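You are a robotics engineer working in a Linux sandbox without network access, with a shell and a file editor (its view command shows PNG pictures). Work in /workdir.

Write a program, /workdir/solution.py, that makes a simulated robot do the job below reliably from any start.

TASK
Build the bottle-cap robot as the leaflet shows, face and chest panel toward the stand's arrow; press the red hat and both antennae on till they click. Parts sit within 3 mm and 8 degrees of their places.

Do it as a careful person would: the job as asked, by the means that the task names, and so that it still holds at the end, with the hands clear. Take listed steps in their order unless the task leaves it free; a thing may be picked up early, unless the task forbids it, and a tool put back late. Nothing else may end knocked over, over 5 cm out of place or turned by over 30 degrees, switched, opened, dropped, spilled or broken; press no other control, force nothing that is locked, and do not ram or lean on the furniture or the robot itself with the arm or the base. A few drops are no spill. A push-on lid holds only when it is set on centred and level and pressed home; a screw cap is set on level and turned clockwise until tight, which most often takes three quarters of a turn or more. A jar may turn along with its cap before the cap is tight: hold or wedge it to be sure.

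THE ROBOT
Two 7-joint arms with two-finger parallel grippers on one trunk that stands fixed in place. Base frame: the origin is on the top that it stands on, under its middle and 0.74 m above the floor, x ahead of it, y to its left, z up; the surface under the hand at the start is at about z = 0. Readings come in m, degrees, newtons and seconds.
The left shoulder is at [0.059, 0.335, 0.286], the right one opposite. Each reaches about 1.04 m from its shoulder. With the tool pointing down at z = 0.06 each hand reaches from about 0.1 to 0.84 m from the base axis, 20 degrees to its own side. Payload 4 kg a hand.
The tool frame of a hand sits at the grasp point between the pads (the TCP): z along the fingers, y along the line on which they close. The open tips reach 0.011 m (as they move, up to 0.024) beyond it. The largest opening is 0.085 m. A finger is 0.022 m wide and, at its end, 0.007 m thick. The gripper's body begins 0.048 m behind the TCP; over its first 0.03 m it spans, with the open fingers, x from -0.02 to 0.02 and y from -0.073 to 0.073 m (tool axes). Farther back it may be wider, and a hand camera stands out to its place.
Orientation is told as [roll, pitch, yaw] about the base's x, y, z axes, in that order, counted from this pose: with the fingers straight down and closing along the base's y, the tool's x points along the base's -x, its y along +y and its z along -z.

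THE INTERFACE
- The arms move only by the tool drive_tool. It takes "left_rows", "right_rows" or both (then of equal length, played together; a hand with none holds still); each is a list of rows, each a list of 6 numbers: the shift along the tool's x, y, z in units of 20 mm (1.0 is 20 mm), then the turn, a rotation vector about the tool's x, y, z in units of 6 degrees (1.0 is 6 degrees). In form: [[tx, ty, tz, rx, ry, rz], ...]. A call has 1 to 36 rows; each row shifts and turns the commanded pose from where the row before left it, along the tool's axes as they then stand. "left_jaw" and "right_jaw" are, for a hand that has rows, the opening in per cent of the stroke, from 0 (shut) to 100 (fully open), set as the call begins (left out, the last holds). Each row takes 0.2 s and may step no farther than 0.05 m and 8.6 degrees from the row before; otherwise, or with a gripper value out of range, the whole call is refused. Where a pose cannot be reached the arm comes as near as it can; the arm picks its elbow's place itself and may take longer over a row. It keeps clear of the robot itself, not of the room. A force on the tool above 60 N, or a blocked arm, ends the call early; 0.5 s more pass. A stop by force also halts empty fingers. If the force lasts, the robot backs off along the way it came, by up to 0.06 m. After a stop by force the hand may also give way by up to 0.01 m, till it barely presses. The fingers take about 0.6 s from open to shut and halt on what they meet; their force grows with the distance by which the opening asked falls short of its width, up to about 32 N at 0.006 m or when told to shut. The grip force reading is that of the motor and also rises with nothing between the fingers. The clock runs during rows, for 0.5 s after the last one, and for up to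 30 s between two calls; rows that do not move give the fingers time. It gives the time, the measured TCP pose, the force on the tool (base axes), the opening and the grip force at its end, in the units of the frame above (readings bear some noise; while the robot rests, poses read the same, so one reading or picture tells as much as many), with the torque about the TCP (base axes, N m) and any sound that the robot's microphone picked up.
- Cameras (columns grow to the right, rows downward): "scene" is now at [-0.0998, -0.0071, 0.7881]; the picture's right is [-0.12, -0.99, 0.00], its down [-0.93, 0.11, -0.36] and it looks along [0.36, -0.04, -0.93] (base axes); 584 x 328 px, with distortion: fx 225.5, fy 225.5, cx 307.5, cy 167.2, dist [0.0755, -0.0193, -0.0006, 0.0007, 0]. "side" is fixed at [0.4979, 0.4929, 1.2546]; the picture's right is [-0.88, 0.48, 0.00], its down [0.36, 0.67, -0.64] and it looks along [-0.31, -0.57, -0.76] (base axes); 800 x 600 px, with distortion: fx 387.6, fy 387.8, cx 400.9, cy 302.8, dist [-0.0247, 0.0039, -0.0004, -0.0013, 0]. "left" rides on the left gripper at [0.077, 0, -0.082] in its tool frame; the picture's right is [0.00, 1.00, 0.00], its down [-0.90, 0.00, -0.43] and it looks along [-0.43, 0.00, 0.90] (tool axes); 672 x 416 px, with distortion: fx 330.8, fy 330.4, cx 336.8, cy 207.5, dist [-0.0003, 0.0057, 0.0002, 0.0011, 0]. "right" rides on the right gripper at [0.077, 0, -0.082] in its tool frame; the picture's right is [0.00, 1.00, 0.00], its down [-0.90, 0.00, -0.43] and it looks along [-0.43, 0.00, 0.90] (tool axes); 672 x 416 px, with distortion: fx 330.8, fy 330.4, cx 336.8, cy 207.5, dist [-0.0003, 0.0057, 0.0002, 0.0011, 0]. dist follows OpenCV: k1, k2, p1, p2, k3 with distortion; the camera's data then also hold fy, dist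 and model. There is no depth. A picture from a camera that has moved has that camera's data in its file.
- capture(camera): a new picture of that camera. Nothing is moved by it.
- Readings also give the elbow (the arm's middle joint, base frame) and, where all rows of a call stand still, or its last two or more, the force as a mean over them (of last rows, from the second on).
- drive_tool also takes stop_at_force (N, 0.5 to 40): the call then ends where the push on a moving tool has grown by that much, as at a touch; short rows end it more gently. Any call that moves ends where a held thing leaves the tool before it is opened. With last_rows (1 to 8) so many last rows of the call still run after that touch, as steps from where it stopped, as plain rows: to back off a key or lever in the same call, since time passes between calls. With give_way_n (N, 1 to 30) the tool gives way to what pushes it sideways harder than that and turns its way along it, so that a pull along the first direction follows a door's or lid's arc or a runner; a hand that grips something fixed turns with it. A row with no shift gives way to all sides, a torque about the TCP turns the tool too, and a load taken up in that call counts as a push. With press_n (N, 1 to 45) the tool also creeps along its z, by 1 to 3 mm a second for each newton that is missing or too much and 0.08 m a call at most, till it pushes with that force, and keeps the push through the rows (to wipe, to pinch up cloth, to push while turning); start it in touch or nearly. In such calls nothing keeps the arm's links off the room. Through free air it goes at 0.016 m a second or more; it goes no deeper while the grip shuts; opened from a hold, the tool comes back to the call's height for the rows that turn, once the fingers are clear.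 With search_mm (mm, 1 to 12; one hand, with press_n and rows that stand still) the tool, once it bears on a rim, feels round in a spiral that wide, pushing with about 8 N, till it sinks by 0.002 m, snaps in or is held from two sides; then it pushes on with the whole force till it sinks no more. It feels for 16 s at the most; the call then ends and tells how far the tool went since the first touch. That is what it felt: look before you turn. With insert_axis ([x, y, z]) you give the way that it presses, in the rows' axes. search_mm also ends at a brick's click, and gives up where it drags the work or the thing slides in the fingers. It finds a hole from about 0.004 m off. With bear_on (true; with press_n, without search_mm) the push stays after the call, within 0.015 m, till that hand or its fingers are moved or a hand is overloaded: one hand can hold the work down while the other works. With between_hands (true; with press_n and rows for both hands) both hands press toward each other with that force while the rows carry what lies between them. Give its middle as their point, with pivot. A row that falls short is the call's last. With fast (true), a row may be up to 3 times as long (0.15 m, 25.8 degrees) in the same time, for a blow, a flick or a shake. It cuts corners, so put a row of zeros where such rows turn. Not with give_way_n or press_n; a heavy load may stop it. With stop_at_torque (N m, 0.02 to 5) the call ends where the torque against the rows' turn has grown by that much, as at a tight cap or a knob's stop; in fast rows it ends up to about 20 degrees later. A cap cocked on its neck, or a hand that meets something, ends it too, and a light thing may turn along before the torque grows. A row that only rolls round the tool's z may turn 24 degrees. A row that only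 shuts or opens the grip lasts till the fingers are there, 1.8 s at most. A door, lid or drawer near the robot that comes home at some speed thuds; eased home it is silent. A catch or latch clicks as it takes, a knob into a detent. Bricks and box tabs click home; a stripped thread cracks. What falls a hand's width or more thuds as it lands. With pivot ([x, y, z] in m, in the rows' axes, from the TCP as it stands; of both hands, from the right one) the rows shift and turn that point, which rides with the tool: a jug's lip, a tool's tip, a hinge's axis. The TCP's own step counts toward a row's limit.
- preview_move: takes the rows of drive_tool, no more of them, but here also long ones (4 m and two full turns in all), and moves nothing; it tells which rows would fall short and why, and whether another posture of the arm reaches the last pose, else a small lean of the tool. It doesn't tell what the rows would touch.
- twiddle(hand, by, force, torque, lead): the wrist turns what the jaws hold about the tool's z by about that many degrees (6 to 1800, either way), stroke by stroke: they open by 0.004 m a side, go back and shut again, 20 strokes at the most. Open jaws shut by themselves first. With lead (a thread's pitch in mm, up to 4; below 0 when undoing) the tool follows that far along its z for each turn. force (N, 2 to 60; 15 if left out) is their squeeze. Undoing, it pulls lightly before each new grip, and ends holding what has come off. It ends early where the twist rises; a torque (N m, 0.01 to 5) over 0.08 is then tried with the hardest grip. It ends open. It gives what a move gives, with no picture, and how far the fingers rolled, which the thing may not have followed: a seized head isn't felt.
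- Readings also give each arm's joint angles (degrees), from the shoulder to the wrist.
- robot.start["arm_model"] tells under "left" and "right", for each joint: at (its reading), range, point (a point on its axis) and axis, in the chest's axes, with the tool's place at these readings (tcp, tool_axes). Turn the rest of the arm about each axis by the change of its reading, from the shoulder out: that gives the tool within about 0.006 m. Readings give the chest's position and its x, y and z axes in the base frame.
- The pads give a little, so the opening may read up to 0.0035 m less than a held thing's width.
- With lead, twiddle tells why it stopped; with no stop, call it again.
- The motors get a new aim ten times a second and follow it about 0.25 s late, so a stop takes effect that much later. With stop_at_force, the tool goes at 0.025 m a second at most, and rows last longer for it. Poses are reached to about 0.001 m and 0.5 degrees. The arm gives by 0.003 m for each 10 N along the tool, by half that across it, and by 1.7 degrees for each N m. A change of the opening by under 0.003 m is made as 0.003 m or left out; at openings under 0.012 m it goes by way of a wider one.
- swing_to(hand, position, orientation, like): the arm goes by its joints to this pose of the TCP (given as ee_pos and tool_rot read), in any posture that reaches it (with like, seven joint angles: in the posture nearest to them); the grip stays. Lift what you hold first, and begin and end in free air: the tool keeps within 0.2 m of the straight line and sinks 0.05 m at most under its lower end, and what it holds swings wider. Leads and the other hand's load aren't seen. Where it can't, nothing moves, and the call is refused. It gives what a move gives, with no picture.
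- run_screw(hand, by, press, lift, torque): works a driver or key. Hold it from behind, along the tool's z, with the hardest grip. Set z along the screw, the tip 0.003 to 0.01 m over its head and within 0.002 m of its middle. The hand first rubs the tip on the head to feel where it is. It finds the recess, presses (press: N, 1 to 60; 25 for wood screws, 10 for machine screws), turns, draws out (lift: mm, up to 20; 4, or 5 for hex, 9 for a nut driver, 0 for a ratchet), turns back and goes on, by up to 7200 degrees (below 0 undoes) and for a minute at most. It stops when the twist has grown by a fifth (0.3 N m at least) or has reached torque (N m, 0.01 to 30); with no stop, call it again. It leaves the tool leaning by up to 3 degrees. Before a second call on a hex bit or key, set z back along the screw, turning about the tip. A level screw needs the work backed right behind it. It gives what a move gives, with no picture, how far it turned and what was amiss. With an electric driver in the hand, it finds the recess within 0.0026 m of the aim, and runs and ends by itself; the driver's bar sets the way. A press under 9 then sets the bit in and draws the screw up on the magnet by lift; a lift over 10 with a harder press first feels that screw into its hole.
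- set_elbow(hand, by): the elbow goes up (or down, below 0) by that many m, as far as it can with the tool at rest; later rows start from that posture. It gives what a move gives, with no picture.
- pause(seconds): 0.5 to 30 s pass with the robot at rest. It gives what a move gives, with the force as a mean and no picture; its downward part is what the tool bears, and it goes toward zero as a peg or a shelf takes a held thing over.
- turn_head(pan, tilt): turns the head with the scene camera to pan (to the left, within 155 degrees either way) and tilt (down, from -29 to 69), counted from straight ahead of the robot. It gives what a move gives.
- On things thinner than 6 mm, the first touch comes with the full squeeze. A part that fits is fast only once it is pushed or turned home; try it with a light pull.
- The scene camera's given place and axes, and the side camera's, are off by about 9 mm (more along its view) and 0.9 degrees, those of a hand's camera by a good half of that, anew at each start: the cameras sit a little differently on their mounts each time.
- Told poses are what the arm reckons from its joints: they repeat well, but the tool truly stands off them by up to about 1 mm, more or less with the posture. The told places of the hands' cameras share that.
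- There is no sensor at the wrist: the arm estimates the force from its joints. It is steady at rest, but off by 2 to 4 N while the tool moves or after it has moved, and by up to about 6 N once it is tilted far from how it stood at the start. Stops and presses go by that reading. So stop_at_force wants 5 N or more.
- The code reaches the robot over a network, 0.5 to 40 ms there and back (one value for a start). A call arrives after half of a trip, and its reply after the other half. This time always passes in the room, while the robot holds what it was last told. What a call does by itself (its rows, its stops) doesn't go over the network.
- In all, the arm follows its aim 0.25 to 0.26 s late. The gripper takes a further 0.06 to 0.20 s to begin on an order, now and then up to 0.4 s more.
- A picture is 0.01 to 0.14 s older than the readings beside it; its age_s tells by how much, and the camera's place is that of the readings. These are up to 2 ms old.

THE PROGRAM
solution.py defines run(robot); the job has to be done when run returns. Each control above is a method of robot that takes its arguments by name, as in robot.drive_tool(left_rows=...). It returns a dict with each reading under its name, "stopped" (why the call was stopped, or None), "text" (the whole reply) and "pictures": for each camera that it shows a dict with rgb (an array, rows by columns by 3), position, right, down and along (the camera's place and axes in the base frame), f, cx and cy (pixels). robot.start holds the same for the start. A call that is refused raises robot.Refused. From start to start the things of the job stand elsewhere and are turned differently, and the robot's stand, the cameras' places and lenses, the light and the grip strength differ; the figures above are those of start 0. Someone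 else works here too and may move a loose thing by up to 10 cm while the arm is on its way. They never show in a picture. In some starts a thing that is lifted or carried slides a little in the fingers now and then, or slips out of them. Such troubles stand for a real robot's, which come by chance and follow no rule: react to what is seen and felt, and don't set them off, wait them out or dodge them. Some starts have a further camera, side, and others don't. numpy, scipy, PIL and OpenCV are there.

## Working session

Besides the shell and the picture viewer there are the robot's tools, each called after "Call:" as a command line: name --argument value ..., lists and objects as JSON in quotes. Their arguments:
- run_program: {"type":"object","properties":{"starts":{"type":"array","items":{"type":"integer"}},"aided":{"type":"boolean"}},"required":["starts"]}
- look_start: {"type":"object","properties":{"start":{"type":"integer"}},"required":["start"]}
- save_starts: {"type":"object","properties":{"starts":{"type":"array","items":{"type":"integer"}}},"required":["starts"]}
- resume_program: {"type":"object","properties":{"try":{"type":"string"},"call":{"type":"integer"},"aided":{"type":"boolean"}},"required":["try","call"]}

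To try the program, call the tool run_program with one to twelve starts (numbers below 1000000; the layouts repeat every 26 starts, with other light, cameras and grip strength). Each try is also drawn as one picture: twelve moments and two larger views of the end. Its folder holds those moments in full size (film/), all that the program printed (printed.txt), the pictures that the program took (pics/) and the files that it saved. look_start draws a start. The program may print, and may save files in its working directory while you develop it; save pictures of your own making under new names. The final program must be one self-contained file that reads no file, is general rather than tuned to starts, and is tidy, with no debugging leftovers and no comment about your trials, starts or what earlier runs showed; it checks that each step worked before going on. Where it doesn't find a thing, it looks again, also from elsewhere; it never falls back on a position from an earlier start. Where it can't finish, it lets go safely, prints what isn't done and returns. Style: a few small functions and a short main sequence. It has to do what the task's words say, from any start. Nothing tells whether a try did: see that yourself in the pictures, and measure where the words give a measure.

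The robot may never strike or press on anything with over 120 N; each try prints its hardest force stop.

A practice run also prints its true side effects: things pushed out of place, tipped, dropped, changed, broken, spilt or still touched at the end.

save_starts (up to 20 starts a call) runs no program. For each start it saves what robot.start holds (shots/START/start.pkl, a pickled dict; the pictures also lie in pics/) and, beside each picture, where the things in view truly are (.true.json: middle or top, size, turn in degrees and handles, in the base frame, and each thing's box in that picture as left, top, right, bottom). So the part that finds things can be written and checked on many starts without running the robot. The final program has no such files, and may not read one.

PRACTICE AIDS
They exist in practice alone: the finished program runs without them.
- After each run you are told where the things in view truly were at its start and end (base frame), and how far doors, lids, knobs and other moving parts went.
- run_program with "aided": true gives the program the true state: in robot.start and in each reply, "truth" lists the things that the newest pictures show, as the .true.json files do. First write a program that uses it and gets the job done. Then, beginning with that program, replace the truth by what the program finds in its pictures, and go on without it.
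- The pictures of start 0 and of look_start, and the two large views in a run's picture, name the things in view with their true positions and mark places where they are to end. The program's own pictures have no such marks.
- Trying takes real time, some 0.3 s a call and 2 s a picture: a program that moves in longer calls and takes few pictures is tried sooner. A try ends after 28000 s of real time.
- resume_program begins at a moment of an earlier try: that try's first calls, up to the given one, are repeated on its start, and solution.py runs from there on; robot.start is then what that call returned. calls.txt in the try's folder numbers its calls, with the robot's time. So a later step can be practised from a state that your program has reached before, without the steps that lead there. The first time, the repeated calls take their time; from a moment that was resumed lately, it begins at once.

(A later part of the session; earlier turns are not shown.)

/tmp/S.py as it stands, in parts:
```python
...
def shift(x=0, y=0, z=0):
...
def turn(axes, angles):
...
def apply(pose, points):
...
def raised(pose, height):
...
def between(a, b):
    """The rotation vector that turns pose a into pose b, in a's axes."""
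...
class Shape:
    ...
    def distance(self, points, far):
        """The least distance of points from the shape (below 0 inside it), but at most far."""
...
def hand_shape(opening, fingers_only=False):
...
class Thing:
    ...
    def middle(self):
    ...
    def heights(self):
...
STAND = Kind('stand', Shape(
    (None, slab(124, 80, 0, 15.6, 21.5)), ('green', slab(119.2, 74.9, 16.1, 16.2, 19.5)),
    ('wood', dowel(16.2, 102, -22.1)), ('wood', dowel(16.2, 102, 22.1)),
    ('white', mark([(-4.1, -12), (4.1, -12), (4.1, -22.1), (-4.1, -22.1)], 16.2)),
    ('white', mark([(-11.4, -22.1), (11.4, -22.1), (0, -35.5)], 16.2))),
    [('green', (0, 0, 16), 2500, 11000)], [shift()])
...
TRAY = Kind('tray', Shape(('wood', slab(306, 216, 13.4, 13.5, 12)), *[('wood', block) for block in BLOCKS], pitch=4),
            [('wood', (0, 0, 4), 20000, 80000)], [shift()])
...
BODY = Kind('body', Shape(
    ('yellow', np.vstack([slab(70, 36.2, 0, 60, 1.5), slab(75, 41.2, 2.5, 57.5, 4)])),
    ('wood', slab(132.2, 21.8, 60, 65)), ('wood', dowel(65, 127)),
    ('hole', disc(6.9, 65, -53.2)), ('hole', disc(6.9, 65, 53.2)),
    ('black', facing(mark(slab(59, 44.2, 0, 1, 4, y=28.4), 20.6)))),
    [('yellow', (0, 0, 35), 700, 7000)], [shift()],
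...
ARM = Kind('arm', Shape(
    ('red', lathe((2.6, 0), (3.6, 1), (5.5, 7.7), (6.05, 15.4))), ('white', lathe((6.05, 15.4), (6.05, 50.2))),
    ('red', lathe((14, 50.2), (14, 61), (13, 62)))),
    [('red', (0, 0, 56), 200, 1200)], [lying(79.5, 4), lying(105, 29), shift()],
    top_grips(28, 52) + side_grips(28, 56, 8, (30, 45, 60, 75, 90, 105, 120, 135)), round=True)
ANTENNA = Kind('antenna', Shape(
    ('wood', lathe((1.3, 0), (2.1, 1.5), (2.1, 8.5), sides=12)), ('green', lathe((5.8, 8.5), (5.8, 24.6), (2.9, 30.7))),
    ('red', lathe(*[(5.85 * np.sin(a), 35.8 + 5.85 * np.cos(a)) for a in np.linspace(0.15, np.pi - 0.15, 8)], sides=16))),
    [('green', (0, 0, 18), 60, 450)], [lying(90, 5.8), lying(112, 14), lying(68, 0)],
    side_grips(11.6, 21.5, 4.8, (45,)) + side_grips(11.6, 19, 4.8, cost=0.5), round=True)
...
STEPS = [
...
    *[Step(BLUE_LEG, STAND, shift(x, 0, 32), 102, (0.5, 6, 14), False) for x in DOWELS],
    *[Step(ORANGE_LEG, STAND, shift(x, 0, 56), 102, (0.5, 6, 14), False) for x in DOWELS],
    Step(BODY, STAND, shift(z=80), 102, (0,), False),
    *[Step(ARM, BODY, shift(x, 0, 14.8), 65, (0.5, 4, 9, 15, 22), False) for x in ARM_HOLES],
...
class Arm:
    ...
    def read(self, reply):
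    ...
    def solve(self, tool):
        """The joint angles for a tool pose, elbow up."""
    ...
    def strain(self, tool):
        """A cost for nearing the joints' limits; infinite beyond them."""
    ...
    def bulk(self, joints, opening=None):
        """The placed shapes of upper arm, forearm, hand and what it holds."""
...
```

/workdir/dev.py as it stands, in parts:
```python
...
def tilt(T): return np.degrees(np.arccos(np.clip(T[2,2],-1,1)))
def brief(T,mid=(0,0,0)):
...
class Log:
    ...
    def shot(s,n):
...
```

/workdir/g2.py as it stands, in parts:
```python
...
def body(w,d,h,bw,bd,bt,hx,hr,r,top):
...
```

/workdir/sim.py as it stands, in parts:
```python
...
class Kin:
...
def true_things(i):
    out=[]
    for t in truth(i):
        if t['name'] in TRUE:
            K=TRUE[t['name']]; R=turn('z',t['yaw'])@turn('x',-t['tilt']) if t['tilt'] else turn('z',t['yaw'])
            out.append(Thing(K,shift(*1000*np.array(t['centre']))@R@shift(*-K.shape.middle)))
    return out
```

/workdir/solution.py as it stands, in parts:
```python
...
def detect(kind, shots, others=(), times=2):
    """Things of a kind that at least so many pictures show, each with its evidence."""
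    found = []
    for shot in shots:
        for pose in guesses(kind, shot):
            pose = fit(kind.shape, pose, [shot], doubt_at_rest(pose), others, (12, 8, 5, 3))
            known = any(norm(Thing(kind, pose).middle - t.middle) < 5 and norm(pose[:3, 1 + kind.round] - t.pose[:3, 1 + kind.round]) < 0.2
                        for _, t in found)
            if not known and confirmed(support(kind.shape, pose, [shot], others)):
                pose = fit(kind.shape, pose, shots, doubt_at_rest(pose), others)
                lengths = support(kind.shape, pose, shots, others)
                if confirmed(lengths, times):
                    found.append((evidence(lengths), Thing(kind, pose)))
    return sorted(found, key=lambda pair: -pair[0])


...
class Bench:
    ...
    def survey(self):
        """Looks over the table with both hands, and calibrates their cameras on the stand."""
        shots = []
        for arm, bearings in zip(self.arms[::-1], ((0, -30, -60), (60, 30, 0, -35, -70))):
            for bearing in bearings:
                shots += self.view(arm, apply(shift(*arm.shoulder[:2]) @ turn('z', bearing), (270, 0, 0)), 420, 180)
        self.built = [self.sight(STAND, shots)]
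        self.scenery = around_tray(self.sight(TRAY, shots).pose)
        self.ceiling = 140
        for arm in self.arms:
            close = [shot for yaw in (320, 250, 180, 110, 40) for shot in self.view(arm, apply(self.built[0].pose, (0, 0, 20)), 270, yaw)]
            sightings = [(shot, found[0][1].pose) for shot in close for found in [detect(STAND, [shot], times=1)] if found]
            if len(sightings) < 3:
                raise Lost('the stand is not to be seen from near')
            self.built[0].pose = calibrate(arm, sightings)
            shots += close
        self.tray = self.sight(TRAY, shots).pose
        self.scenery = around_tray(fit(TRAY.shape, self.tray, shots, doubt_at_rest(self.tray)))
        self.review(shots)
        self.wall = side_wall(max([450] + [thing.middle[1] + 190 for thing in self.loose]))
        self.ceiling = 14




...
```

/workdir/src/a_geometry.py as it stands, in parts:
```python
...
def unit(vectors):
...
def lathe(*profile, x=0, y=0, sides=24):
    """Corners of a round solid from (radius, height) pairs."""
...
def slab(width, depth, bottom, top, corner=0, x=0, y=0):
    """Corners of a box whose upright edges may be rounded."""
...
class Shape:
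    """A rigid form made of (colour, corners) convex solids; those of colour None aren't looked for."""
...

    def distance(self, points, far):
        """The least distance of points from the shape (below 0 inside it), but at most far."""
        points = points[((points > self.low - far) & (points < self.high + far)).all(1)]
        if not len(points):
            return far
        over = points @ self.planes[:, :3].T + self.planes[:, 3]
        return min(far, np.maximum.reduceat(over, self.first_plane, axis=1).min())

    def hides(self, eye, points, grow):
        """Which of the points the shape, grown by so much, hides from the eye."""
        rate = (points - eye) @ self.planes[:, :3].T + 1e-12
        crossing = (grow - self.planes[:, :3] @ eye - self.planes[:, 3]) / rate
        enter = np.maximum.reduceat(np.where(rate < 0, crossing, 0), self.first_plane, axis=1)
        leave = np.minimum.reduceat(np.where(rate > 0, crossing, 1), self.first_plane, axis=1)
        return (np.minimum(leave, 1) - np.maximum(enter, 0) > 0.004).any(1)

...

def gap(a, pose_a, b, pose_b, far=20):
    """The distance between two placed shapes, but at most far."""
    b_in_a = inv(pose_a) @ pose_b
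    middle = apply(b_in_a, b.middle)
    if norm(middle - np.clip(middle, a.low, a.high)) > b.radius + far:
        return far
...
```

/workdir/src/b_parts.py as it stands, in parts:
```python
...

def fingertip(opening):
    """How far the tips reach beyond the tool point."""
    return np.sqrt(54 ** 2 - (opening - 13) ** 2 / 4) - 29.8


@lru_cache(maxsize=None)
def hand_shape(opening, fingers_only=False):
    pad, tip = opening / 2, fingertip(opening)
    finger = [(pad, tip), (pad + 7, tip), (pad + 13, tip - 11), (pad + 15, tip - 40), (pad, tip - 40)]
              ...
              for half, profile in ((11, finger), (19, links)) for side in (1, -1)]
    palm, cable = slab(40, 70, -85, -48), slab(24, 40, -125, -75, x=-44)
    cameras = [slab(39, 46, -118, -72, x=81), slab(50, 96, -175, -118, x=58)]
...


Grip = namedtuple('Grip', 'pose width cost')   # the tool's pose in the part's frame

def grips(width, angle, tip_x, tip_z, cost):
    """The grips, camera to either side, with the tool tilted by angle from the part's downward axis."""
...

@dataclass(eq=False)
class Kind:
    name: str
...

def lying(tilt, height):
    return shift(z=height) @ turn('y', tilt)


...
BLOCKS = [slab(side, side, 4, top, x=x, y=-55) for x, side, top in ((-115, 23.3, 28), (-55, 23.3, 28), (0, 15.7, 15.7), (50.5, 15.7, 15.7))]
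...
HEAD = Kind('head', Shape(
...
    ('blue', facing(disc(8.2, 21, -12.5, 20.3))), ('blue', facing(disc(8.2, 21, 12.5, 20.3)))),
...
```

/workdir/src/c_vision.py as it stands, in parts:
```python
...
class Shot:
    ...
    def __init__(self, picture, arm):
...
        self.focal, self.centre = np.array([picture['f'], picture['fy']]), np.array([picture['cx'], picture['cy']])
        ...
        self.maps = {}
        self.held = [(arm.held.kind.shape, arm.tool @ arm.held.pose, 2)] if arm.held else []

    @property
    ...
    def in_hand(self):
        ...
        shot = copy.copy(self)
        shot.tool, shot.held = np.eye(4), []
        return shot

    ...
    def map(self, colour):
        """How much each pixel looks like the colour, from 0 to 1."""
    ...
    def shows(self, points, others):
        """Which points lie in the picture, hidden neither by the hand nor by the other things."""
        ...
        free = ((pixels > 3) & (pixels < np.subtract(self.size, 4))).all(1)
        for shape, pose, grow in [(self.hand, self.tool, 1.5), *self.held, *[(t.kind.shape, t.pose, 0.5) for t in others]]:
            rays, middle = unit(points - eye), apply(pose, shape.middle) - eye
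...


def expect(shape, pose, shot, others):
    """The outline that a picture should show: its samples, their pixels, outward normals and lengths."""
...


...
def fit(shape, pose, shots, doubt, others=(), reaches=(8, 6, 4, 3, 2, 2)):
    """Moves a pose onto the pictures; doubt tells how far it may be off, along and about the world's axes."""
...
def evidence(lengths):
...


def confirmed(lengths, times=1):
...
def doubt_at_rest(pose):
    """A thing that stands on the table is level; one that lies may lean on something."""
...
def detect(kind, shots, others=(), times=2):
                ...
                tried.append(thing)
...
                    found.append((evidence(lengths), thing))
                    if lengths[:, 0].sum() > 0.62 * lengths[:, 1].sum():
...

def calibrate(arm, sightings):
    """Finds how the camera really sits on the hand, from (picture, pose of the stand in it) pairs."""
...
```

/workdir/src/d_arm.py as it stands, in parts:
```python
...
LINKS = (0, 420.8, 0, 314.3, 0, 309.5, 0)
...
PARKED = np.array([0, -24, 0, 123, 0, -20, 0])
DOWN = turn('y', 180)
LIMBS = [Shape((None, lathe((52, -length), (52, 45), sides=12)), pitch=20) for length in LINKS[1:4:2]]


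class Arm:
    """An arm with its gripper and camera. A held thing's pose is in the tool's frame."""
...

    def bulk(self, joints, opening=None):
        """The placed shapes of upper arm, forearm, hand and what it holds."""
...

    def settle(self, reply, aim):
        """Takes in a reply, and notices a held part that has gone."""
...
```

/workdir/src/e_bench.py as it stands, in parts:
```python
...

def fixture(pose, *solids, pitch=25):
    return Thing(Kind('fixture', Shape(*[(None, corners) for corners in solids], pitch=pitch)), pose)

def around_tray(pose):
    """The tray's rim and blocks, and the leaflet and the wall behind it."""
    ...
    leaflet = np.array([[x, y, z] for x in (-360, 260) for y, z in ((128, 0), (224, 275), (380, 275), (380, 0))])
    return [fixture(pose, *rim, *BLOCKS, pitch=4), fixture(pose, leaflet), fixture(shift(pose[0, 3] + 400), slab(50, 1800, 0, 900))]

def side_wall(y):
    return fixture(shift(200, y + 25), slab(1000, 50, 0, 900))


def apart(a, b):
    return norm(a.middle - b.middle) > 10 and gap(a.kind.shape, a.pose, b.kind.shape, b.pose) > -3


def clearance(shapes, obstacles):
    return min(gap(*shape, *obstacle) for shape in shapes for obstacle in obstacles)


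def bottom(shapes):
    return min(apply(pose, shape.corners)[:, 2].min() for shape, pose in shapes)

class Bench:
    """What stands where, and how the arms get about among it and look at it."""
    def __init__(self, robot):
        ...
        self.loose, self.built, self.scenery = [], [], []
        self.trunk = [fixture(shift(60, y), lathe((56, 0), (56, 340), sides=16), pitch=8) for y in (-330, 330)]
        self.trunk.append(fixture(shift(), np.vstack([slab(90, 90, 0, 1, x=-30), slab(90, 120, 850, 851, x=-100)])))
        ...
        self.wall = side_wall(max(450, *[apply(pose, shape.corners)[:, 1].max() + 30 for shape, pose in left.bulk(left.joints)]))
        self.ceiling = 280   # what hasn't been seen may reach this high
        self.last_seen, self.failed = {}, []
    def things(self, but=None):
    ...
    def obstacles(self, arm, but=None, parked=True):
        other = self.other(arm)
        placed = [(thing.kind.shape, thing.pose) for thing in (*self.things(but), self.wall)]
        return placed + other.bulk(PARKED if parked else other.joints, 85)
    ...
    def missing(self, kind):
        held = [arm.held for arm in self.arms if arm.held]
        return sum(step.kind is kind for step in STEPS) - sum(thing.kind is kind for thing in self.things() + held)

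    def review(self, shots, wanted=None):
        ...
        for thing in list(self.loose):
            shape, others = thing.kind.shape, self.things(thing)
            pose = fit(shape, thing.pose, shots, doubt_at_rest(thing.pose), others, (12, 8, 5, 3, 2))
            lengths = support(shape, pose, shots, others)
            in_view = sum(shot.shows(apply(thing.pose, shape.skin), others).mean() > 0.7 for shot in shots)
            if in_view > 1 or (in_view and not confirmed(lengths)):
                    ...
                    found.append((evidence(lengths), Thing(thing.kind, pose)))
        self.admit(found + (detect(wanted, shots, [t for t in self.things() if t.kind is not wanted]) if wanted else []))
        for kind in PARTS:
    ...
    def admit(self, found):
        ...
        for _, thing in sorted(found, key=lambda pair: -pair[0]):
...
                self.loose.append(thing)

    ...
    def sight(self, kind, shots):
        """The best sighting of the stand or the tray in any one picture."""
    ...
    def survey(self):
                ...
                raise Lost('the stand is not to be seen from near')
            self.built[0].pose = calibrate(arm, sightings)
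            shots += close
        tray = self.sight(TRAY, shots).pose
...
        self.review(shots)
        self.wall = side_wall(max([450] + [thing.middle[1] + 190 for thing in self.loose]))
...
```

```bash
cd /workdir && python3 - <<'EOF'
p='src/c_vision.py'; s=open(p).read()
s=s.replace("    return (lengths[:, 0] - 0.35 * lengths[:, 1]).sum()\n","    borne, due = lengths.sum(0)\n    return (borne - 0.4 * due) / np.sqrt(due + 10)\n")
s=s.replace("                if confirmed(lengths, times):\n","                if confirmed(lengths, times) and abs(thing.pose[2, 2] - pose[2, 2]) < 0.5:\n")
open(p,'w').write(s)
p='src/e_bench.py'; s=open(p).read()
s=s.replace("""            if self.missing(thing.kind) and all(apart(thing, other) for other in self.loose + self.built):
""","""            outside = all(t.kind.shape.distance(apply(inv(t.pose), [thing.middle]), 1) > 0 for t in self.scenery)
            if self.missing(thing.kind) and outside and all(apart(thing, other) for other in self.loose + self.built):
""")
s=s.replace("""        self.tray = self.sight(TRAY, shots).pose
        self.scenery = around_tray(fit(TRAY.shape, self.tray, shots, doubt_at_rest(self.tray)))
""","""        tray = self.sight(TRAY, shots).pose
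        self.scenery = around_tray(fit(TRAY.shape, tray, shots, doubt_at_rest(tray)))
""")
open(p,'w').write(s)
EOF
cat > src/f_plan.py <<'EOF'
# ---------------------------------------------------------------- choosing grips

Hold = namedtuple('Hold', 'cost tool opening')
Plan = namedtuple('Plan', 'cost thing arm grip take put')
NO_HOLD = Hold(np.inf, None, None)


def cheapest(options):
    return min(options, key=lambda option: option.cost)


def spins(kind, pose):
    """(cost, pose) pairs for the turns of a part about its axis that leave it the same."""
    if not kind.round:
        return [(0, pose)]
    if abs(pose[2, 2]) > 0.9:
        return [(0, pose @ turn('z', angle)) for angle in range(0, 360, 15)]
    down = np.degrees(np.arctan2(-pose[2, 1], -pose[2, 0]))
    return [(abs(angle) / 10, pose @ turn('z', down + angle)) for angle in (0, -15, 15)]


def best_hold(bench, arm, grip, places, floor, but=None):
    """The best way to have a grip on a part at one of the (cost, pose) places, coming from above."""
    options, obstacles = [], bench.obstacles(arm, but)
    for cost, pose in places:
        tool = pose @ grip.pose
        if tool[2, 2] < 0.1 and bottom([(hand_shape(round(grip.width)), tool)]) > floor:
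            cost += max(arm.strain(raised(tool, lift)) for lift in (0, 40, 90))
            cost += 2 * sum(norm(between(tool, t)) < 20 and norm(tool[:3, 3] - t[:3, 3]) < 20 for t in bench.failed)
            options += [Hold(cost + extra, tool, grip.width + slack) for slack, extra in ((14, 0), (6, 1.5))]
    best = NO_HOLD
    for option in sorted(options, key=lambda option: option.cost):
        if option.cost >= best.cost:
            break
        room = min(clearance(arm.bulk(arm.solve(option.tool), opening)[1:], obstacles) for opening in (option.opening, grip.width))
        if room > 1:
            best = cheapest([best, option._replace(cost=option.cost + max(0, 8 - room) ** 2 / 16)])
    return best


def best_plan(bench, thing, places, floor=0):
    """The best arm and grip for taking a part and setting it at one of the places."""
    best = Plan(np.inf, thing, None, None, None, None)
    for grip, arm in product(sorted(thing.kind.grips, key=lambda grip: grip.cost), bench.arms):
        cost = grip.cost + norm(thing.middle - arm.shoulder) / 300
        if cost < best.cost:
            take = best_hold(bench, arm, grip, spins(thing.kind, thing.pose), thing.heights.min(), thing)
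            if cost + take.cost < best.cost:
                put = best_hold(bench, arm, grip, places, floor, thing)
                best = cheapest([best, Plan(cost + take.cost + put.cost, thing, arm, grip, take, put)])
    return best


def seats(step, base):
    return [(drop / 10, pose) for drop in step.drops for _, pose in spins(step.kind, base.pose @ step.seat @ shift(z=drop))]


def way_round(bench, thing, places):
    """A plan to lay a part down on the tray in such a way that it can then be taken well."""
    kind, tray = thing.kind, bench.scenery[0].pose
    spots = [apply(tray, (x, y, 4)) for y in (15, 50) for x in (-40, 30, -100, 100)]
    for spot, yaw in product(spots, range(0, 360, 45)):
        there = Thing(kind, shift(*spot) @ turn('z', yaw) @ shift(*-apply(kind.rests[0], kind.shape.middle)[:2]) @ kind.rests[0])
        if clearance([(kind.shape, there.pose)], bench.obstacles(bench.arms[0], thing)) > 15:
            plan = best_plan(bench, thing, spins(kind, raised(there.pose, 1)), spot[2] + 1)
            if plan.cost < 12 and best_plan(bench, there, places).cost < 6:
                return plan
    return None


EOF
cat > t6.py <<'EOF'
from sim import *
for i in map(int,sys.argv[1:]):
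    R=Kin(i); b=Bench(R); t=time.time()
    T=true_things(i); b.built=[x for x in T if x.kind is STAND]; body=[x for x in T if x.kind is BODY][0]; b.loose=[x for x in T if x.kind is not STAND]
    b.scenery=around_tray(body.pose@shift(62,-48)); b.ceiling=14; b.wall=side_wall(max([450]+[x.middle[1]+190 for x in b.loose]))
    out=[]
    for st in STEPS:
        base=[x for x in b.built if x.kind is st.base][0]; c=[x for x in b.loose if x.kind is st.kind]
        if c:
            pl=seats(st,base); p=cheapest([best_plan(b,x,pl) for x in c]); txt=''
            if p.cost>8:
                w=way_round(b,p.thing,pl); txt=' ROUND %s %s'%(brief(p.thing.pose,st.kind.shape.middle),w and '%.1f %s'%(w.cost,w.arm.side))
            if p.cost<np.inf:
                drop=(inv(base.pose@st.seat)@p.put.tool@inv(p.grip.pose))[2,3]
                out.append('%s:%s%.1f(%.0f,%.0f,d%.0f%s)'%(st.kind.name[:3],p.arm.side[0],p.cost,180-tilt(p.take.tool),180-tilt(p.put.tool),drop,'n'*int(p.take.opening<p.grip.width+8)+'N'*int(p.put.opening<p.grip.width+8))+txt)
            else: out.append(st.kind.name+txt)
            b.loose.remove(p.thing)
        b.built.append(Thing(st.kind,base.pose@st.seat))
    print(i,'%.0fs'%(time.time()-t),' '.join(out),flush=True)
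EOF
python3 -c "
from sim import *
print([(x.kind.name,brief(x.pose,x.kind.shape.middle)) for x in true_things(0) if x.kind in (ARM,ANTENNA)])"
(python3 t6.py 0 1 2 3 4 5 6 7 8 9 10 11 12 > /tmp/a.txt & python3 t6.py 13 14 15 16 17 18 19 20 21 22 23 24 25 > /tmp/b.txt; wait; cat /tmp/a.txt /tmp/b.txt)
```

```text
[('antenna', '[  66. -212.    6.] yaw -89.0 tilt 90.0'), ('antenna', '[ 271. -396.   10.] yaw 70.0 tilt 90.0'), ('arm', '[ 228. -184.   35.] yaw -89.0 tilt 0.0'), ('arm', '[ 252. -336.   14.] yaw 160.0 tilt 80.0')]
Still running in the background as job /tmp/bash_jobs.1000/fa1f12a09f88 (pid 3258).
```

```bash
cd /workdir && kill -- -$(cat /tmp/bash_jobs.1000/fa1f12a09f88/pid); sleep 1; cat /tmp/a.txt /tmp/b.txt | cut -c1-700; sed -i "s/turn('x',-t\['tilt'\])/turn('x',t['tilt'])/" sim.py; timeout 100 python3 -m cProfile -s cumtime t6.py 0 | head -40 | cut -c1-500
```

```text
0 92s wid:l3.2(0,0,d16) wid:l3.5(0,0,d16) blu:r2.0(0,0,d0) blu:r4.4(15,15,d6) ora:r2.2(0,0,d0) ora:l3.9(15,15,d6) bod:r1.7(15,15,d0) arm:r3.6(30,30,d15) arm ROUND [ 252. -336.   14.] yaw 160.0 tilt 80.0 None nec:l3.1(15,15,d4) head ROUND [ 334. -382.   24.] yaw -89.0 tilt 0.0 None hat:r3.8(25,25,d3) ant:r4.5(45,45,d4) antenna ROUND [  66. -212.    6.] yaw -89.0 tilt 90.0 3.4 right
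1 155s wid:l3.2(0,0,d16) wid:l3.3(0,0,d16) blu:l1.5(0,0,d1) blu:l3.3(15,15,d6) ora:l1.7(0,0,d0) ora:l3.2(15,15,d6) bod:r1.8(15,15,d-0) arm:r3.7(45,45,d22) arm:r3.7(4,75,d15) nec:l3.7(15,15,d4) head ROUND [ 382. -500.   24.] yaw -90.0 tilt 0.0 None hat:r3.4(25,25,d3) antenna ROUND [ 179. -397.    6.] yaw 5.0 tilt 90.0 2.5 right antenna ROUND [ 322. -390.   10.] yaw -174.0 tilt 90.0 None
2 68s wid:l3.2(0,0,d16) wid:l3.4(0,0,d16) blu:l1.6(0,0,d0) blu:l3.2(15,15,d6) ora:l1.5(0,0,d0) ora:l3.2(15,15,d6) bod:r1.8(15,15,d0) arm:r3.7(30,30,d15) arm ROUND [ 242. -381.   14.] yaw 103.0 tilt 80.0 11.2 left nec:l3.5(15,15,d4) head ROUND [ 382. -500.   24.] yaw -90.0 tilt 0.0 None hat:r2.3(0,0,d3) ant:r5.8(45,45,d4) antenna ROUND [ 183. -470.    6.] yaw 37.0 tilt 90.0 None
3 44s wid:l3.2(0,0,d16) wid:l3.4(0,0,d16) blu:l1.6(0,0,d0) blu:l3.2(15,15,d6) ora:l1.5(0,0,d0) ora:l3.3(15,15,d6) bod:r1.6(15,15,d0) arm:r3.5(45,45,d22) arm:r3.4(34,45,d22) nec:l3.2(15,15,d4) head ROUND [ 332. -550.   24.] yaw -90.0 tilt 0.0 None hat:r2.8(0,0,d3) antenna ROUND [ 259. -437.   10.] yaw 28.0 tilt 90.0 None antenna ROUND [ 262. -560.   10.] yaw 156.0 tilt 90.0 3.3 right
4 31s wid:l3.2(0,0,d16) wid:l3.4(0,0,d16) blu:l1.6(0,0,d0) blu:l3.2(15,15,d6) ora:l1.5(0,0,d0) ora:l3.5(15,15,d6) bod:r2.0(0,0,d0) arm:r3.7(30,30,d15) arm ROUND [ 250. -589.   14.] yaw -14.0 tilt 79.0 None nec:l3.2(15,15,d4) head ROUND [ 332. -550.   24.] yaw -90.0 tilt 0.0 None ant:r4.5(45,45,d4)
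5 35s wid:l3.4(15,15,d12) wid:l3.6(0,0,d16) blu:r2.0(0,0,d0) blu:r4.4(15,15,d6) ora:r2.2(0,0,d0) ora:l3.9(25,25,d14) bod:r1.7(15,15,d0) arm:r3.8(30,30,d15) arm ROUND [  99. -231.   10.] yaw -68.0 tilt 79.0 6.5 left nec:l3.0(15,15,d4) head ROUND [ 332. -350.   24.] yaw -90.0 tilt 0.0 None hat:r6.0(35,35,d3) ant:r4.6(45,45,d4) antenna ROUND [ 189. -306.   10.] yaw -116.0 tilt 90.0 None
6 26s wid:l3.2(0,0,d16) wid:l3.4(0,0,d16) blu:l1.6(0,0,d0) blu:l3.2(15,15,d6) ora:l1.5(0,0,d0) ora:l3.2(15,15,d6) bod:r1.9(0,0,d0) arm:r3.7(30,30,d15) nec:l3.3(15,15,d4) head ROUND [ 326. -570.   24.] yaw -96.0 tilt 0.0 None hat:r2.8(0,0,d3)
7 79s wid:l3.2(0,0,d16) wid:l3.4(0,0,d16) blu:l2.1(15,15,d0) blu:l4.1(15,15,d6) ora:r2.3(0,0,d0) ora:l3.4(15,15,d6) bod:r1.7(15,15,d0) arm:r3.9(30,30,d15) arm:l8.4(15,75,d15) ROUND [ 265. -415.   14.] yaw 179.0 tilt 79.0 6.1 left nec:l3.1(15,15,d4) head ROUND [ 331. -374.   24.] yaw -93.0 tilt 0.0 None hat:l3.4(0,0,d3) antenna ROUND [ 204. -349.   10.] yaw 57.0 tilt 90.0 6.7 right antenna ROUND [ 274. -329.   10.] yaw -3.0 tilt 90.0 2.1 right
8 35s wid:l3.2(0,0,d16) wid:l3.4(0,0,d16) blu:l1.6(0,0,d0) blu:l3.2(15,15,d6) ora:l1.5(0,0,d0) ora:l3.2(15,15,d6) bod:r1.8(15,15,d0) arm:r3.6(30,30,d15) arm:r7.8(37,45,d22) nec:l3.3(15,15,d4) head ROUND [ 391. -510.   24.] yaw -89.0 tilt 0.0 None hat:r2.7(0,0,d3) antenna ROUND [ 200. -360.    6.] yaw -70.0 tilt 90.0 3.8 right
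9 47s wid:l3.1(0,0,d16) wid:l3.3(0,0,d16) blu:l1.5(0,0,d0) blu:l3.2(15,15,d6) ora:l1.6(0,0,d0) ora:l3.4(15,15,d6) bod:r1.6(15,15,d0) arm:r3.4(45,45,d22) nec:l3.2(15,15,d4) head ROUND [ 330. -560.   24.] yaw -93.0 tilt 0.0 None ant:r5.1(45,45,d4) antenna ROUND [  49. -452.    6.] yaw 93.0 tilt 90.0 3.4 right
10 25s wid:l3.2(0,0,d16) wid:l3.4(0,0,d16) blu:l1.6(0,0,d1) blu:l3.2(15,15,d6) ora:l1.5(0,0,d0) ora:l3.3(15,15,d6) bod:r1.7(15,15,d-0) arm:r3.4(45,45,d22) nec:l3.2(15,15,d4) head ROUND [ 336. -574.   24.] yaw -93.0 tilt 0.0 None hat:r2.6(0,0,d3)
13 146s wid:l3.3(0,0,d16) wid:l3.5(15,15,d12) blu:r2.1(0,0,d0) blu:l4.2(25,25,d14) ora:r2.3(0,0,d0) ora:l3.9(25,25,d14) bod:r1.7(15,15,d0) arm:r3.9(30,30,d15) arm:l7.9(52,45,d22) nec:l3.1(15,15,d4) head ROUND [ 332. -350.   24.] yaw -90.0 tilt 0.0 None hat:l4.5(25,25,d3) antenna ROUND [ 223. -351.   10.] yaw 144.0 tilt 90.0 None ant:l6.9(15,75,d4)
14 64s wid:l3.3(0,0,d16) wid:l3.5(15,15,d12) blu:r2.0(0,0,d0) blu:l4.4(25,25,d14) ora:r2.2(0,0,d0) ora:l3.7(15,15,d6) bod:r1.7(15,15,d0) arm:r3.7(30,30,d15) arm ROUND [ 161. -382.   18.] yaw -25.0 tilt 99.0 None nec:l3.2(15,15,d4) head ROUND [ 332. -350.   24.] yaw -90.0 tilt 0.0 None hat:r3.5(25,25,d3) antenna ROUND [  70. -248.    6.] yaw -97.0 tilt 90.0 4.0 right antenna ROUND [ 162. -216.    6.] yaw -115.0 tilt 90.0 None
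15 151s wid:l3.3(0,0,d16) wid:l3.7(0,0,d16) blu:r2.1(0,0,d0) blu:l4.3(25,25,d14) ora:r2.3(0,0,d0) ora:l3.9(25,25,d14) bod:r1.7(15,15,d0) arm:l4.5(30,30,d15) arm ROUND [ 214. -230.   14.] yaw -35.0 tilt 79.0 None nec:l3.0(15,15,d4) head ROUND [ 330. -350.   24.] yaw -91.0 tilt 0.0 None hat:l3.2(0,0,d3) antenna ROUND [ 160. -302.   11.] yaw -95.0 tilt 110.0 None antenna ROUND [ 268. -313.   10.] yaw 106.0 tilt 90.0 None
16 120s wid:l3.3(0,0,d16) wid:l3.5(15,15,d12) blu:r2.1(0,0,d0) blu:l4.4(25,25,d14) ora:r2.3(0,0,d0) ora:l3.9(15,15,d6) bod:r1.7(15,15,d0) arm:r3.7(45,45,d22) arm ROUND [ 120. -238.   10.] yaw -72.0 tilt 79.0 4.1 left nec:l3.0(15,15,d4) head ROUND [ 336. -362.   24.] yaw -93.0 tilt 0.0 None hat:r3.6(15,15,d3) antenna ROUND [ 224. -244.   10.] yaw 134.0 tilt 90.0 None antenna ROUND [ 280. -254.   10.] yaw 27.0 tilt 90.0 None
17 35s wid:l3.2(0,0,d16) wid:l3.3(0,0,d16) blu:l1.6(0,0,d0) blu:l3.1(15,15,d6) ora:l1.6(0,0,d0) ora:l3.4(15,15,d6) bod:r1.7(15,15,d0) arm:l5.2(30,30,d15) arm ROUND [ 167. -603.   10.] yaw 93.0 tilt 79.0 None nec:l3.2(15,15,d4) head ROUND [ 332. -550.   24.] yaw -90.0 tilt 0.0 None hat:r2.2(0,0,d3) antenna ROUND [ 199. -562.   10.] yaw -92.0 tilt 90.0 None
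18 32s wid:l3.2(0,0,d16) wid:l3.3(0,0,d16) blu:l1.6(0,0,d0) blu:l3.2(15,15,d6) ora:l1.6(0,0,d0) ora:l3.3(15,15,d6) bod:r1.6(15,15,d0) arm:r3.4(45,45,d22) arm ROUND [ 162. -507.   10.] yaw 80.0 tilt 80.0 None nec:l3.2(15,15,d4) head ROUND [ 332. -558.   24.] yaw -91.0 tilt 0.0 None ant:r4.6(45,45,d4) antenna ROUND [ 245. -496.   10.] yaw 24.0 tilt 90.0 None
19 44s wid:l3.2(0,0,d16) wid:l3.3(0,0,d16) blu:l1.5(0,0,d0) blu:l3.2(15,15,d6) ora:l1.6(0,0,d0) ora:l3.2(15,15,d6) bod:r1.7(15,15,d0) arm:r3.6(45,45,d22) arm ROUND [ 309. -445.   14.] yaw -90.0 tilt 79.0 None nec:l3.3(15,15,d4) head ROUND [ 382. -500.   24.] yaw -90.0 tilt 0.0 None hat:r3.7(35,35,d3) antenna ROUND [ 250. -480.   10.] yaw -167.0 tilt 90.0 4.1 right
20 94s wid:l3.2(0,0,d16) wid:r3.3(0,0,d16) blu:r1.5(0,0,d1) blu:l3.1(15,15,d6) ora:l1.5(0,0,d0) ora:l3.3(15,15,d6) bod:r1.7(15,15,d-0) arm:r4.3(30,30,d15) arm ROUND [ 179. -564.   22.] yaw -6.0 tilt 108.0 None nec:l3.2(15,15,d4) head ROUND [ 332. -550.   24.] yaw -90.0 tilt 0.0 None hat:r2.7(15,15,d3)
0 51s wid:l3.2(0,0,d16) wid:l3.5(0,0,d16) blu:r2.0(0,0,d0) blu:r4.4(15,15,d6) ora:r2.2(0,0,d0) ora:l3.9(15,15,d6) bod:r1.7(15,15,d0) arm:r3.6(30,30,d15) arm:l6.5(15,75,d15) nec:l3.1(15,15,d4) head ROUND [ 334. -382.   24.] yaw -89.0 tilt 0.0 None hat:r3.8(25,25,d3) ant:r4.6(45,45,d4) ant:l5.2(45,45,d4)
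         60513865 function calls (60080719 primitive calls) in 51.535 seconds

   Ordered by: cumulative time

   ncalls  tottime  percall  cumtime  percall filename:lineno(function)
    383/1    0.003    0.000   51.545   51.545 {built-in method builtins.exec}
        1    0.001    0.001   51.545   51.545 t6.py:1(<module>)
       73    0.024    0.000   50.745    0.695 S.py:923(best_plan)
     2256    0.114    0.000   50.603    0.022 S.py:904(best_hold)
474155/93249    0.271    0.000   47.592    0.001 {built-in method builtins.min}
    33354    0.057    0.000   47.377    0.001 S.py:917(<genexpr>)
    22300    0.017    0.000   43.323    0.002 S.py:699(clearance)
  1096692    0.543    0.000   43.132    0.000 S.py:700(<genexpr>)
  1074392    3.995    0.000   42.589    0.000 S.py:153(gap)
   475696    7.708    0.000   16.510    0.000 S.py:128(distance)
  1312270    4.646    0.000   10.361    0.000 _linalg.py:557(inv)
        1    0.001    0.001    7.389    7.389 S.py:940(way_round)
  1647352    5.794    0.000    5.984    0.000 S.py:49(apply)
   475696    0.185    0.000    4.676    0.000 {method 'all' of 'numpy.ndarray' objects}
   648481    4.590    0.000    4.590    0.000 {method 'reduce' of 'numpy.ufunc' objects}
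   475704    0.116    0.000    4.491    0.000 _methods.py:66(_all)
   120822    3.800    0.000    3.800    0.000 {method 'reduceat' of 'numpy.ufunc' objects}
  1142302    1.864    0.000    3.269    0.000 _linalg.py:2623(norm)
    73497    1.362    0.000    3.203    0.000 S.py:596(solve)
    24557    0.052    0.000    3.186    0.000 S.py:616(bulk)
  1221413    0.882    0.000    3.134    0.000 fromnumeric.py:2241(clip)
   253983    1.913    0.000    2.982    0.000 S.py:36(turn)
    24557    0.557    0.000    2.930    0.000 S.py:589(frames)
62974/25402    0.022    0.000    2.466    0.000 {built-in method builtins.max}
    68348    0.033    0.000    2.448    0.000 S.py:910(<genexpr>)
  1221741    0.471    0.000    2.254    0.000 fromnumeric.py:51(_wrapfunc)
    51261    0.158    0.000    2.231    0.000 S.py:610(strain)
  1312278    0.863    0.000    1.774    0.000 _linalg.py:207(_commonType)
  1312282    0.628    0.000    1.242    0.000 _ufunc_config.py:448(__enter__)
  1074392    0.321    0.000    1.236    0.000 {method 'clip' of 'numpy.ndarray' objects}
  1221413    1.150    0.000    1.150    0.000 _methods.py:98(_clip)
       56    0.002    0.000    0.938    0.017 __init__.py:1(<module>)
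  3737032    0.646    0.000    0.936    0.000 _linalg.py:187(isComplexType)
   502230    0.618    0.000    0.846    0.000 _twodim_base_impl.py:176(eye)
```

```bash
cd /workdir && python3 - <<'EOF'
p='src/a_geometry.py'; s=open(p).read()
a=s.index("    def distance"); b=s.index("    def hides")
s=s[:a]+s[b:]
a=s.index("def gap(")
s=s[:a]+'''class Placed:
    """A shape at a pose."""

    def __init__(self, shape, pose):
        self.shape, self.pose, self.back = shape, pose, inv(pose)
        self.middle, self.skin = apply(pose, shape.middle), apply(pose, shape.skin)
        corners = apply(pose, shape.corners)
        self.low, self.high = corners.min(0), corners.max(0)

    def distance(self, points, far):
        """The least distance of points from the shape (below 0 inside it), but at most far."""
        shape, points = self.shape, apply(self.back, points)
        points = points[(abs(points - shape.middle) < shape.high - shape.middle + far).all(1)]
        over = points @ shape.planes[:, :3].T + shape.planes[:, 3]
        return np.maximum.reduceat(over, shape.first_plane, axis=1).min(initial=far)


def clearance(shapes, obstacles, far=20, touch=-np.inf):
    """The least distance between two lists of placed shapes, but at most far; the search ends at touch."""
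    low, high = np.array([o.low for o in obstacles]), np.array([o.high for o in obstacles])
    for shape in shapes:
        for near in np.flatnonzero(((low < shape.high + far) & (high > shape.low - far)).all(1)):
            other = obstacles[near]
            far = min(far, other.distance(shape.skin, max(far, 0)), shape.distance(other.skin, max(far, 0)))
            if far <= touch:
                return far
    return far


'''
open(p,'w').write(s)

p='src/b_parts.py'; s=open(p).read()
a=s.index("@dataclass(eq=False)\nclass Thing"); b=s.index("def lying")
s=s[:a]+'''class Thing(Placed):
    def __init__(self, kind, pose):
        super().__init__(kind.shape, pose)
        self.kind = kind


'''+s[b:]
s=s.replace('''@lru_cache(maxsize=None)
def hand_shape(opening, fingers_only=False):
''','''@lru_cache(maxsize=None)
def fingers(opening):
''')
a=s.index("    palm, cable = slab"); b=s.index("Grip = namedtuple")
s=s[:a]+'''    return blank(*solids, pitch=6)


PALM = blank(slab(40, 70, -85, -48), slab(24, 40, -125, -75, x=-44), slab(39, 46, -118, -72, x=81), slab(50, 96, -175, -118, x=58))
WRIST = blank(lathe((38, -78), (48, -160), (48, -360), sides=12), pitch=16)
'''+s[b:]
s=s.replace('''def fingertip(opening):''','''def blank(*solids, pitch=8):
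    """A shape that only has to be kept clear of."""
    return Shape(*[(None, corners) for corners in solids], pitch=pitch)


def fingertip(opening):''')
open(p,'w').write(s)

p='src/c_vision.py'; s=open(p).read()
s=s.replace("self.arm, self.tool, self.hand = arm, arm.tool, hand_shape(round(arm.opening), True)","self.arm, self.tool = arm, arm.tool")
s=s.replace("        self.held = [(arm.held.kind.shape, arm.tool @ arm.held.pose, 2)] if arm.held else []\n",
"        self.hand = [Placed(fingers(round(arm.opening)), arm.tool), *arm.burden(arm.tool)]\n")
s=s.replace("        shot.tool, shot.held = np.eye(4), []\n","        shot.tool, shot.hand = np.eye(4), [Placed(self.hand[0].shape, np.eye(4))]\n")
a=s.index("        for shape, pose, grow in [(self.hand"); b=s.index("def expect")
s=s[:a]+'''        rays = unit(points - eye)
        for thing, grow in [(part, 1.5) for part in self.hand] + [(other, 0.5) for other in others]:
            middle = thing.middle - eye
            near = free & (middle @ middle - (rays @ middle) ** 2 < (thing.shape.radius + grow) ** 2)
            if near.any():
                free[near] = ~thing.shape.hides(apply(thing.back, eye), apply(thing.back, points[near]), grow)
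        return free


'''+s[b:]
open(p,'w').write(s)

p='src/d_arm.py'; s=open(p).read()
s=s.replace("LIMBS = [Shape((None, lathe((52, -length), (52, 45), sides=12)), pitch=20) for length in LINKS[1:4:2]]","UPPER_ARM, FOREARM = (blank(lathe((52, -length), (52, 45), sides=12), pitch=20) for length in LINKS[1:4:2])")
a=s.index("    def bulk"); b=s.index("    def settle")
s=s[:a]+'''    def burden(self, tool):
        return [Thing(self.held.kind, tool @ self.held.pose)] if self.held else []

    def bulk(self, joints, opening):
        """The placed shapes of the arm, from the fingers to the shoulder."""
        frames = self.frames(joints)
        return [*hand(frames[-1], opening), Placed(FOREARM, frames[4]), Placed(UPPER_ARM, frames[2])]

'''+s[b:]
s=s.replace("class Arm:","def hand(tool, opening):\n    return [Placed(shape, tool) for shape in (fingers(round(opening)), PALM, WRIST)]\n\n\nclass Arm:")
open(p,'w').write(s)

p='src/e_bench.py'; s=open(p).read()
a=s.index("def fixture"); b=s.index("def around_tray")
s=s[:a]+s[b:]
s=s.replace("    return [fixture(pose, *rim, *BLOCKS, pitch=4), fixture(pose, leaflet), fixture(shift(pose[0, 3] + 400), slab(50, 1800, 0, 900))]",
"    return [Placed(blank(*rim, *BLOCKS, pitch=4), pose), Placed(blank(leaflet, pitch=25), pose), Placed(WALL, shift(pose[0, 3] + 375))]")
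s=s.replace("    return fixture(shift(200, y + 25), slab(1000, 50, 0, 900))","    return Placed(WALL, shift(y=y) @ turn('z', 90))")
s=s.replace("def around_tray","WALL = blank(slab(100, 1800, 0, 900, x=50), pitch=200)\nBASE = blank(lathe((56, 0), (56, 340), sides=16))\nPOLE = blank(np.vstack([slab(100, 100, 0, 1, x=-30), slab(100, 120, 850, 851, x=-100)]), pitch=20)\n\n\ndef around_tray",1)
a=s.index("def apart"); b=s.index("class Bench")
s=s[:a]+'''def apart(a, b):
    return norm(a.middle - b.middle) > 10 and clearance([a], [b], 1) > -3


def bottom(shapes):
    return min(shape.low[2] for shape in shapes)


'''+s[b:]
a=s.index("        self.trunk = [fixture"); b=s.index("        self.ceiling = 280")
s=s[:a]+'''        self.trunk = [Placed(BASE, shift(*arm.shoulder[:2])) for arm in self.arms] + [Placed(POLE, shift())]
        left = self.arms[1]
        self.wall = side_wall(max(450, *[shape.high[1] + 30 for shape in left.bulk(left.joints, 85)]))
'''+s[b:]
a=s.index("        placed = [(thing.kind.shape"); b=s.index("    def use")
s=s[:a]+'''        return [*self.things(but), self.wall, *other.bulk(PARKED if parked else other.joints, 85)]

    def room(self, arm, joints, obstacles):
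        """The free space round the forearm, the hand and what it holds."""
        shapes = arm.bulk(joints, arm.opening)[:-1]
        shapes += arm.burden(shapes[0].pose)
        return min(clearance(shapes, obstacles, 16, 0), bottom(shapes) - self.ceiling + 10)

'''+s[b:]
s=s.replace("for thing in self.things() + held)","for thing in self.loose + self.built + held)")
s=s.replace("shape, others = thing.kind.shape, self.things(thing)","shape, others = thing.shape, self.things(thing)")
s=s.replace("shot.shows(apply(thing.pose, shape.skin), others)","shot.shows(thing.skin, others)")
s=s.replace("[t for t in self.things() if t.kind is not wanted]","[t for t in self.things() if t.shape is not wanted.shape]")
s=s.replace("all(t.kind.shape.distance(apply(inv(t.pose), [thing.middle]), 1) > 0 for t in self.scenery)","all(fixed.distance([thing.middle], 1) > 0 for fixed in self.scenery)")
s=s.replace("            self.built[0].pose = calibrate(arm, sightings)\n","            self.built = [Thing(STAND, calibrate(arm, sightings))]\n")
open(p,'w').write(s)

p='src/f_plan.py'; s=open(p).read()
s=s.replace("bottom([(hand_shape(round(grip.width)), tool)]) > floor","bottom(hand(tool, grip.width)) > floor")
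s=s.replace("""        room = min(clearance(arm.bulk(arm.solve(option.tool), opening)[1:], obstacles) for opening in (option.opening, grip.width))
""","""        room = clearance(hand(option.tool, option.opening) + hand(option.tool, grip.width)[:1], obstacles, 8, 1)
""")
s=s.replace("thing.heights.min()","thing.low[2]").replace("clearance([(kind.shape, there.pose)], bench","clearance([there], bench")
open(p,'w').write(s)
EOF
cat > t7.py <<'EOF'
from sim import *
i=4;R=Kin(i); b=Bench(R)
T=true_things(i); b.built=[x for x in T if x.kind is STAND]; body=[x for x in T if x.kind is BODY][0]; b.loose=[x for x in T if x.kind is not STAND]
b.scenery=around_tray(body.pose@shift(62,-48))
h=[x for x in T if x.kind is HEAD][0]
print(len(HEAD.grips),HEAD.round)
for g in HEAD.grips[:3]: print(best_hold(b,b.arms[0],g,spins(HEAD,h.pose),4,h).cost)
EOF
python3 t7.py; grep -n "^HEAD" -A3 src/b_parts.py
```

```text
16 False
5.478404410736282e-17
2.6786777777777924
inf
106:HEAD = Kind('head', Shape(
107-    ('white', slab(60.2, 42, 0, 40)), ('black', disc(3.75, 40)), ('black', disc(2.75, 40, -22.1)), ('black', disc(2.75, 40, 22.1)),
108-    ('blue', facing(disc(8.2, 21, -12.5, 20.3))), ('blue', facing(disc(8.2, 21, 12.5, 20.3)))),
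109-    [('white', (0, 0, 30), 1500, 6000), ('black', (0, 0, 40), 22, 70)], [shift()], both_ways(top_grips(42, 19)))
```

```bash
cd /workdir && cat >> t7.py <<'EOF'
for st in STEPS[:10]:
    base=[x for x in b.built if x.kind is st.base][0]; b.built.append(Thing(st.kind,base.pose@st.seat))
st=STEPS[10]; pl=seats(st,base); print(st.kind.name,[brief(p) for _,p in pl])
g=HEAD.grips[0]; tool=pl[0][1]@g.pose; print(brief(tool),b.arms[0].strain(tool))
for o in b.obstacles(b.arms[0],h): 
    c=clearance(hand(tool,56),[o])
    if c<20: print(getattr(o,'kind',None) and o.kind.name,c)
EOF
python3 t7.py; grep -n "Step(" src/b_parts.py
```

```text
16 False
5.478404410736282e-17
2.6786777777777924
inf
head ['[ 271.  -184.   157.2] yaw 164.0 tilt 0.0']
[ 271.  -184.   198.4] yaw 74.0 tilt 180.0 8.157991317299708e-18
body 7.553637969480892
129:    *[Step(WIDE_CAP, STAND, shift(x, 0, 18), 102, (0.5, 6, 12, 16, 22), False) for x in DOWELS],
130:    *[Step(BLUE_LEG, STAND, shift(x, 0, 32), 102, (0.5, 6, 14), False) for x in DOWELS],
131:    *[Step(ORANGE_LEG, STAND, shift(x, 0, 56), 102, (0.5, 6, 14), False) for x in DOWELS],
132:    Step(BODY, STAND, shift(z=80), 102, (0,), False),
133:    *[Step(ARM, BODY, shift(x, 0, 14.8), 65, (0.5, 4, 9, 15, 22), False) for x in ARM_HOLES],
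134:    Step(NECK, BODY, shift(z=65), 127, (0.5, 4, 10), False),
135:    Step(HEAD, BODY, shift(z=77), 127, (0,), False),
136:    Step(HAT, HEAD, shift(z=40), 50, (1.5, 3), True),
137:    *[Step(ANTENNA, HEAD, shift(x, 0, 31.5), 40, (1.5, 3, 4.5), True) for x in DOWELS],
```

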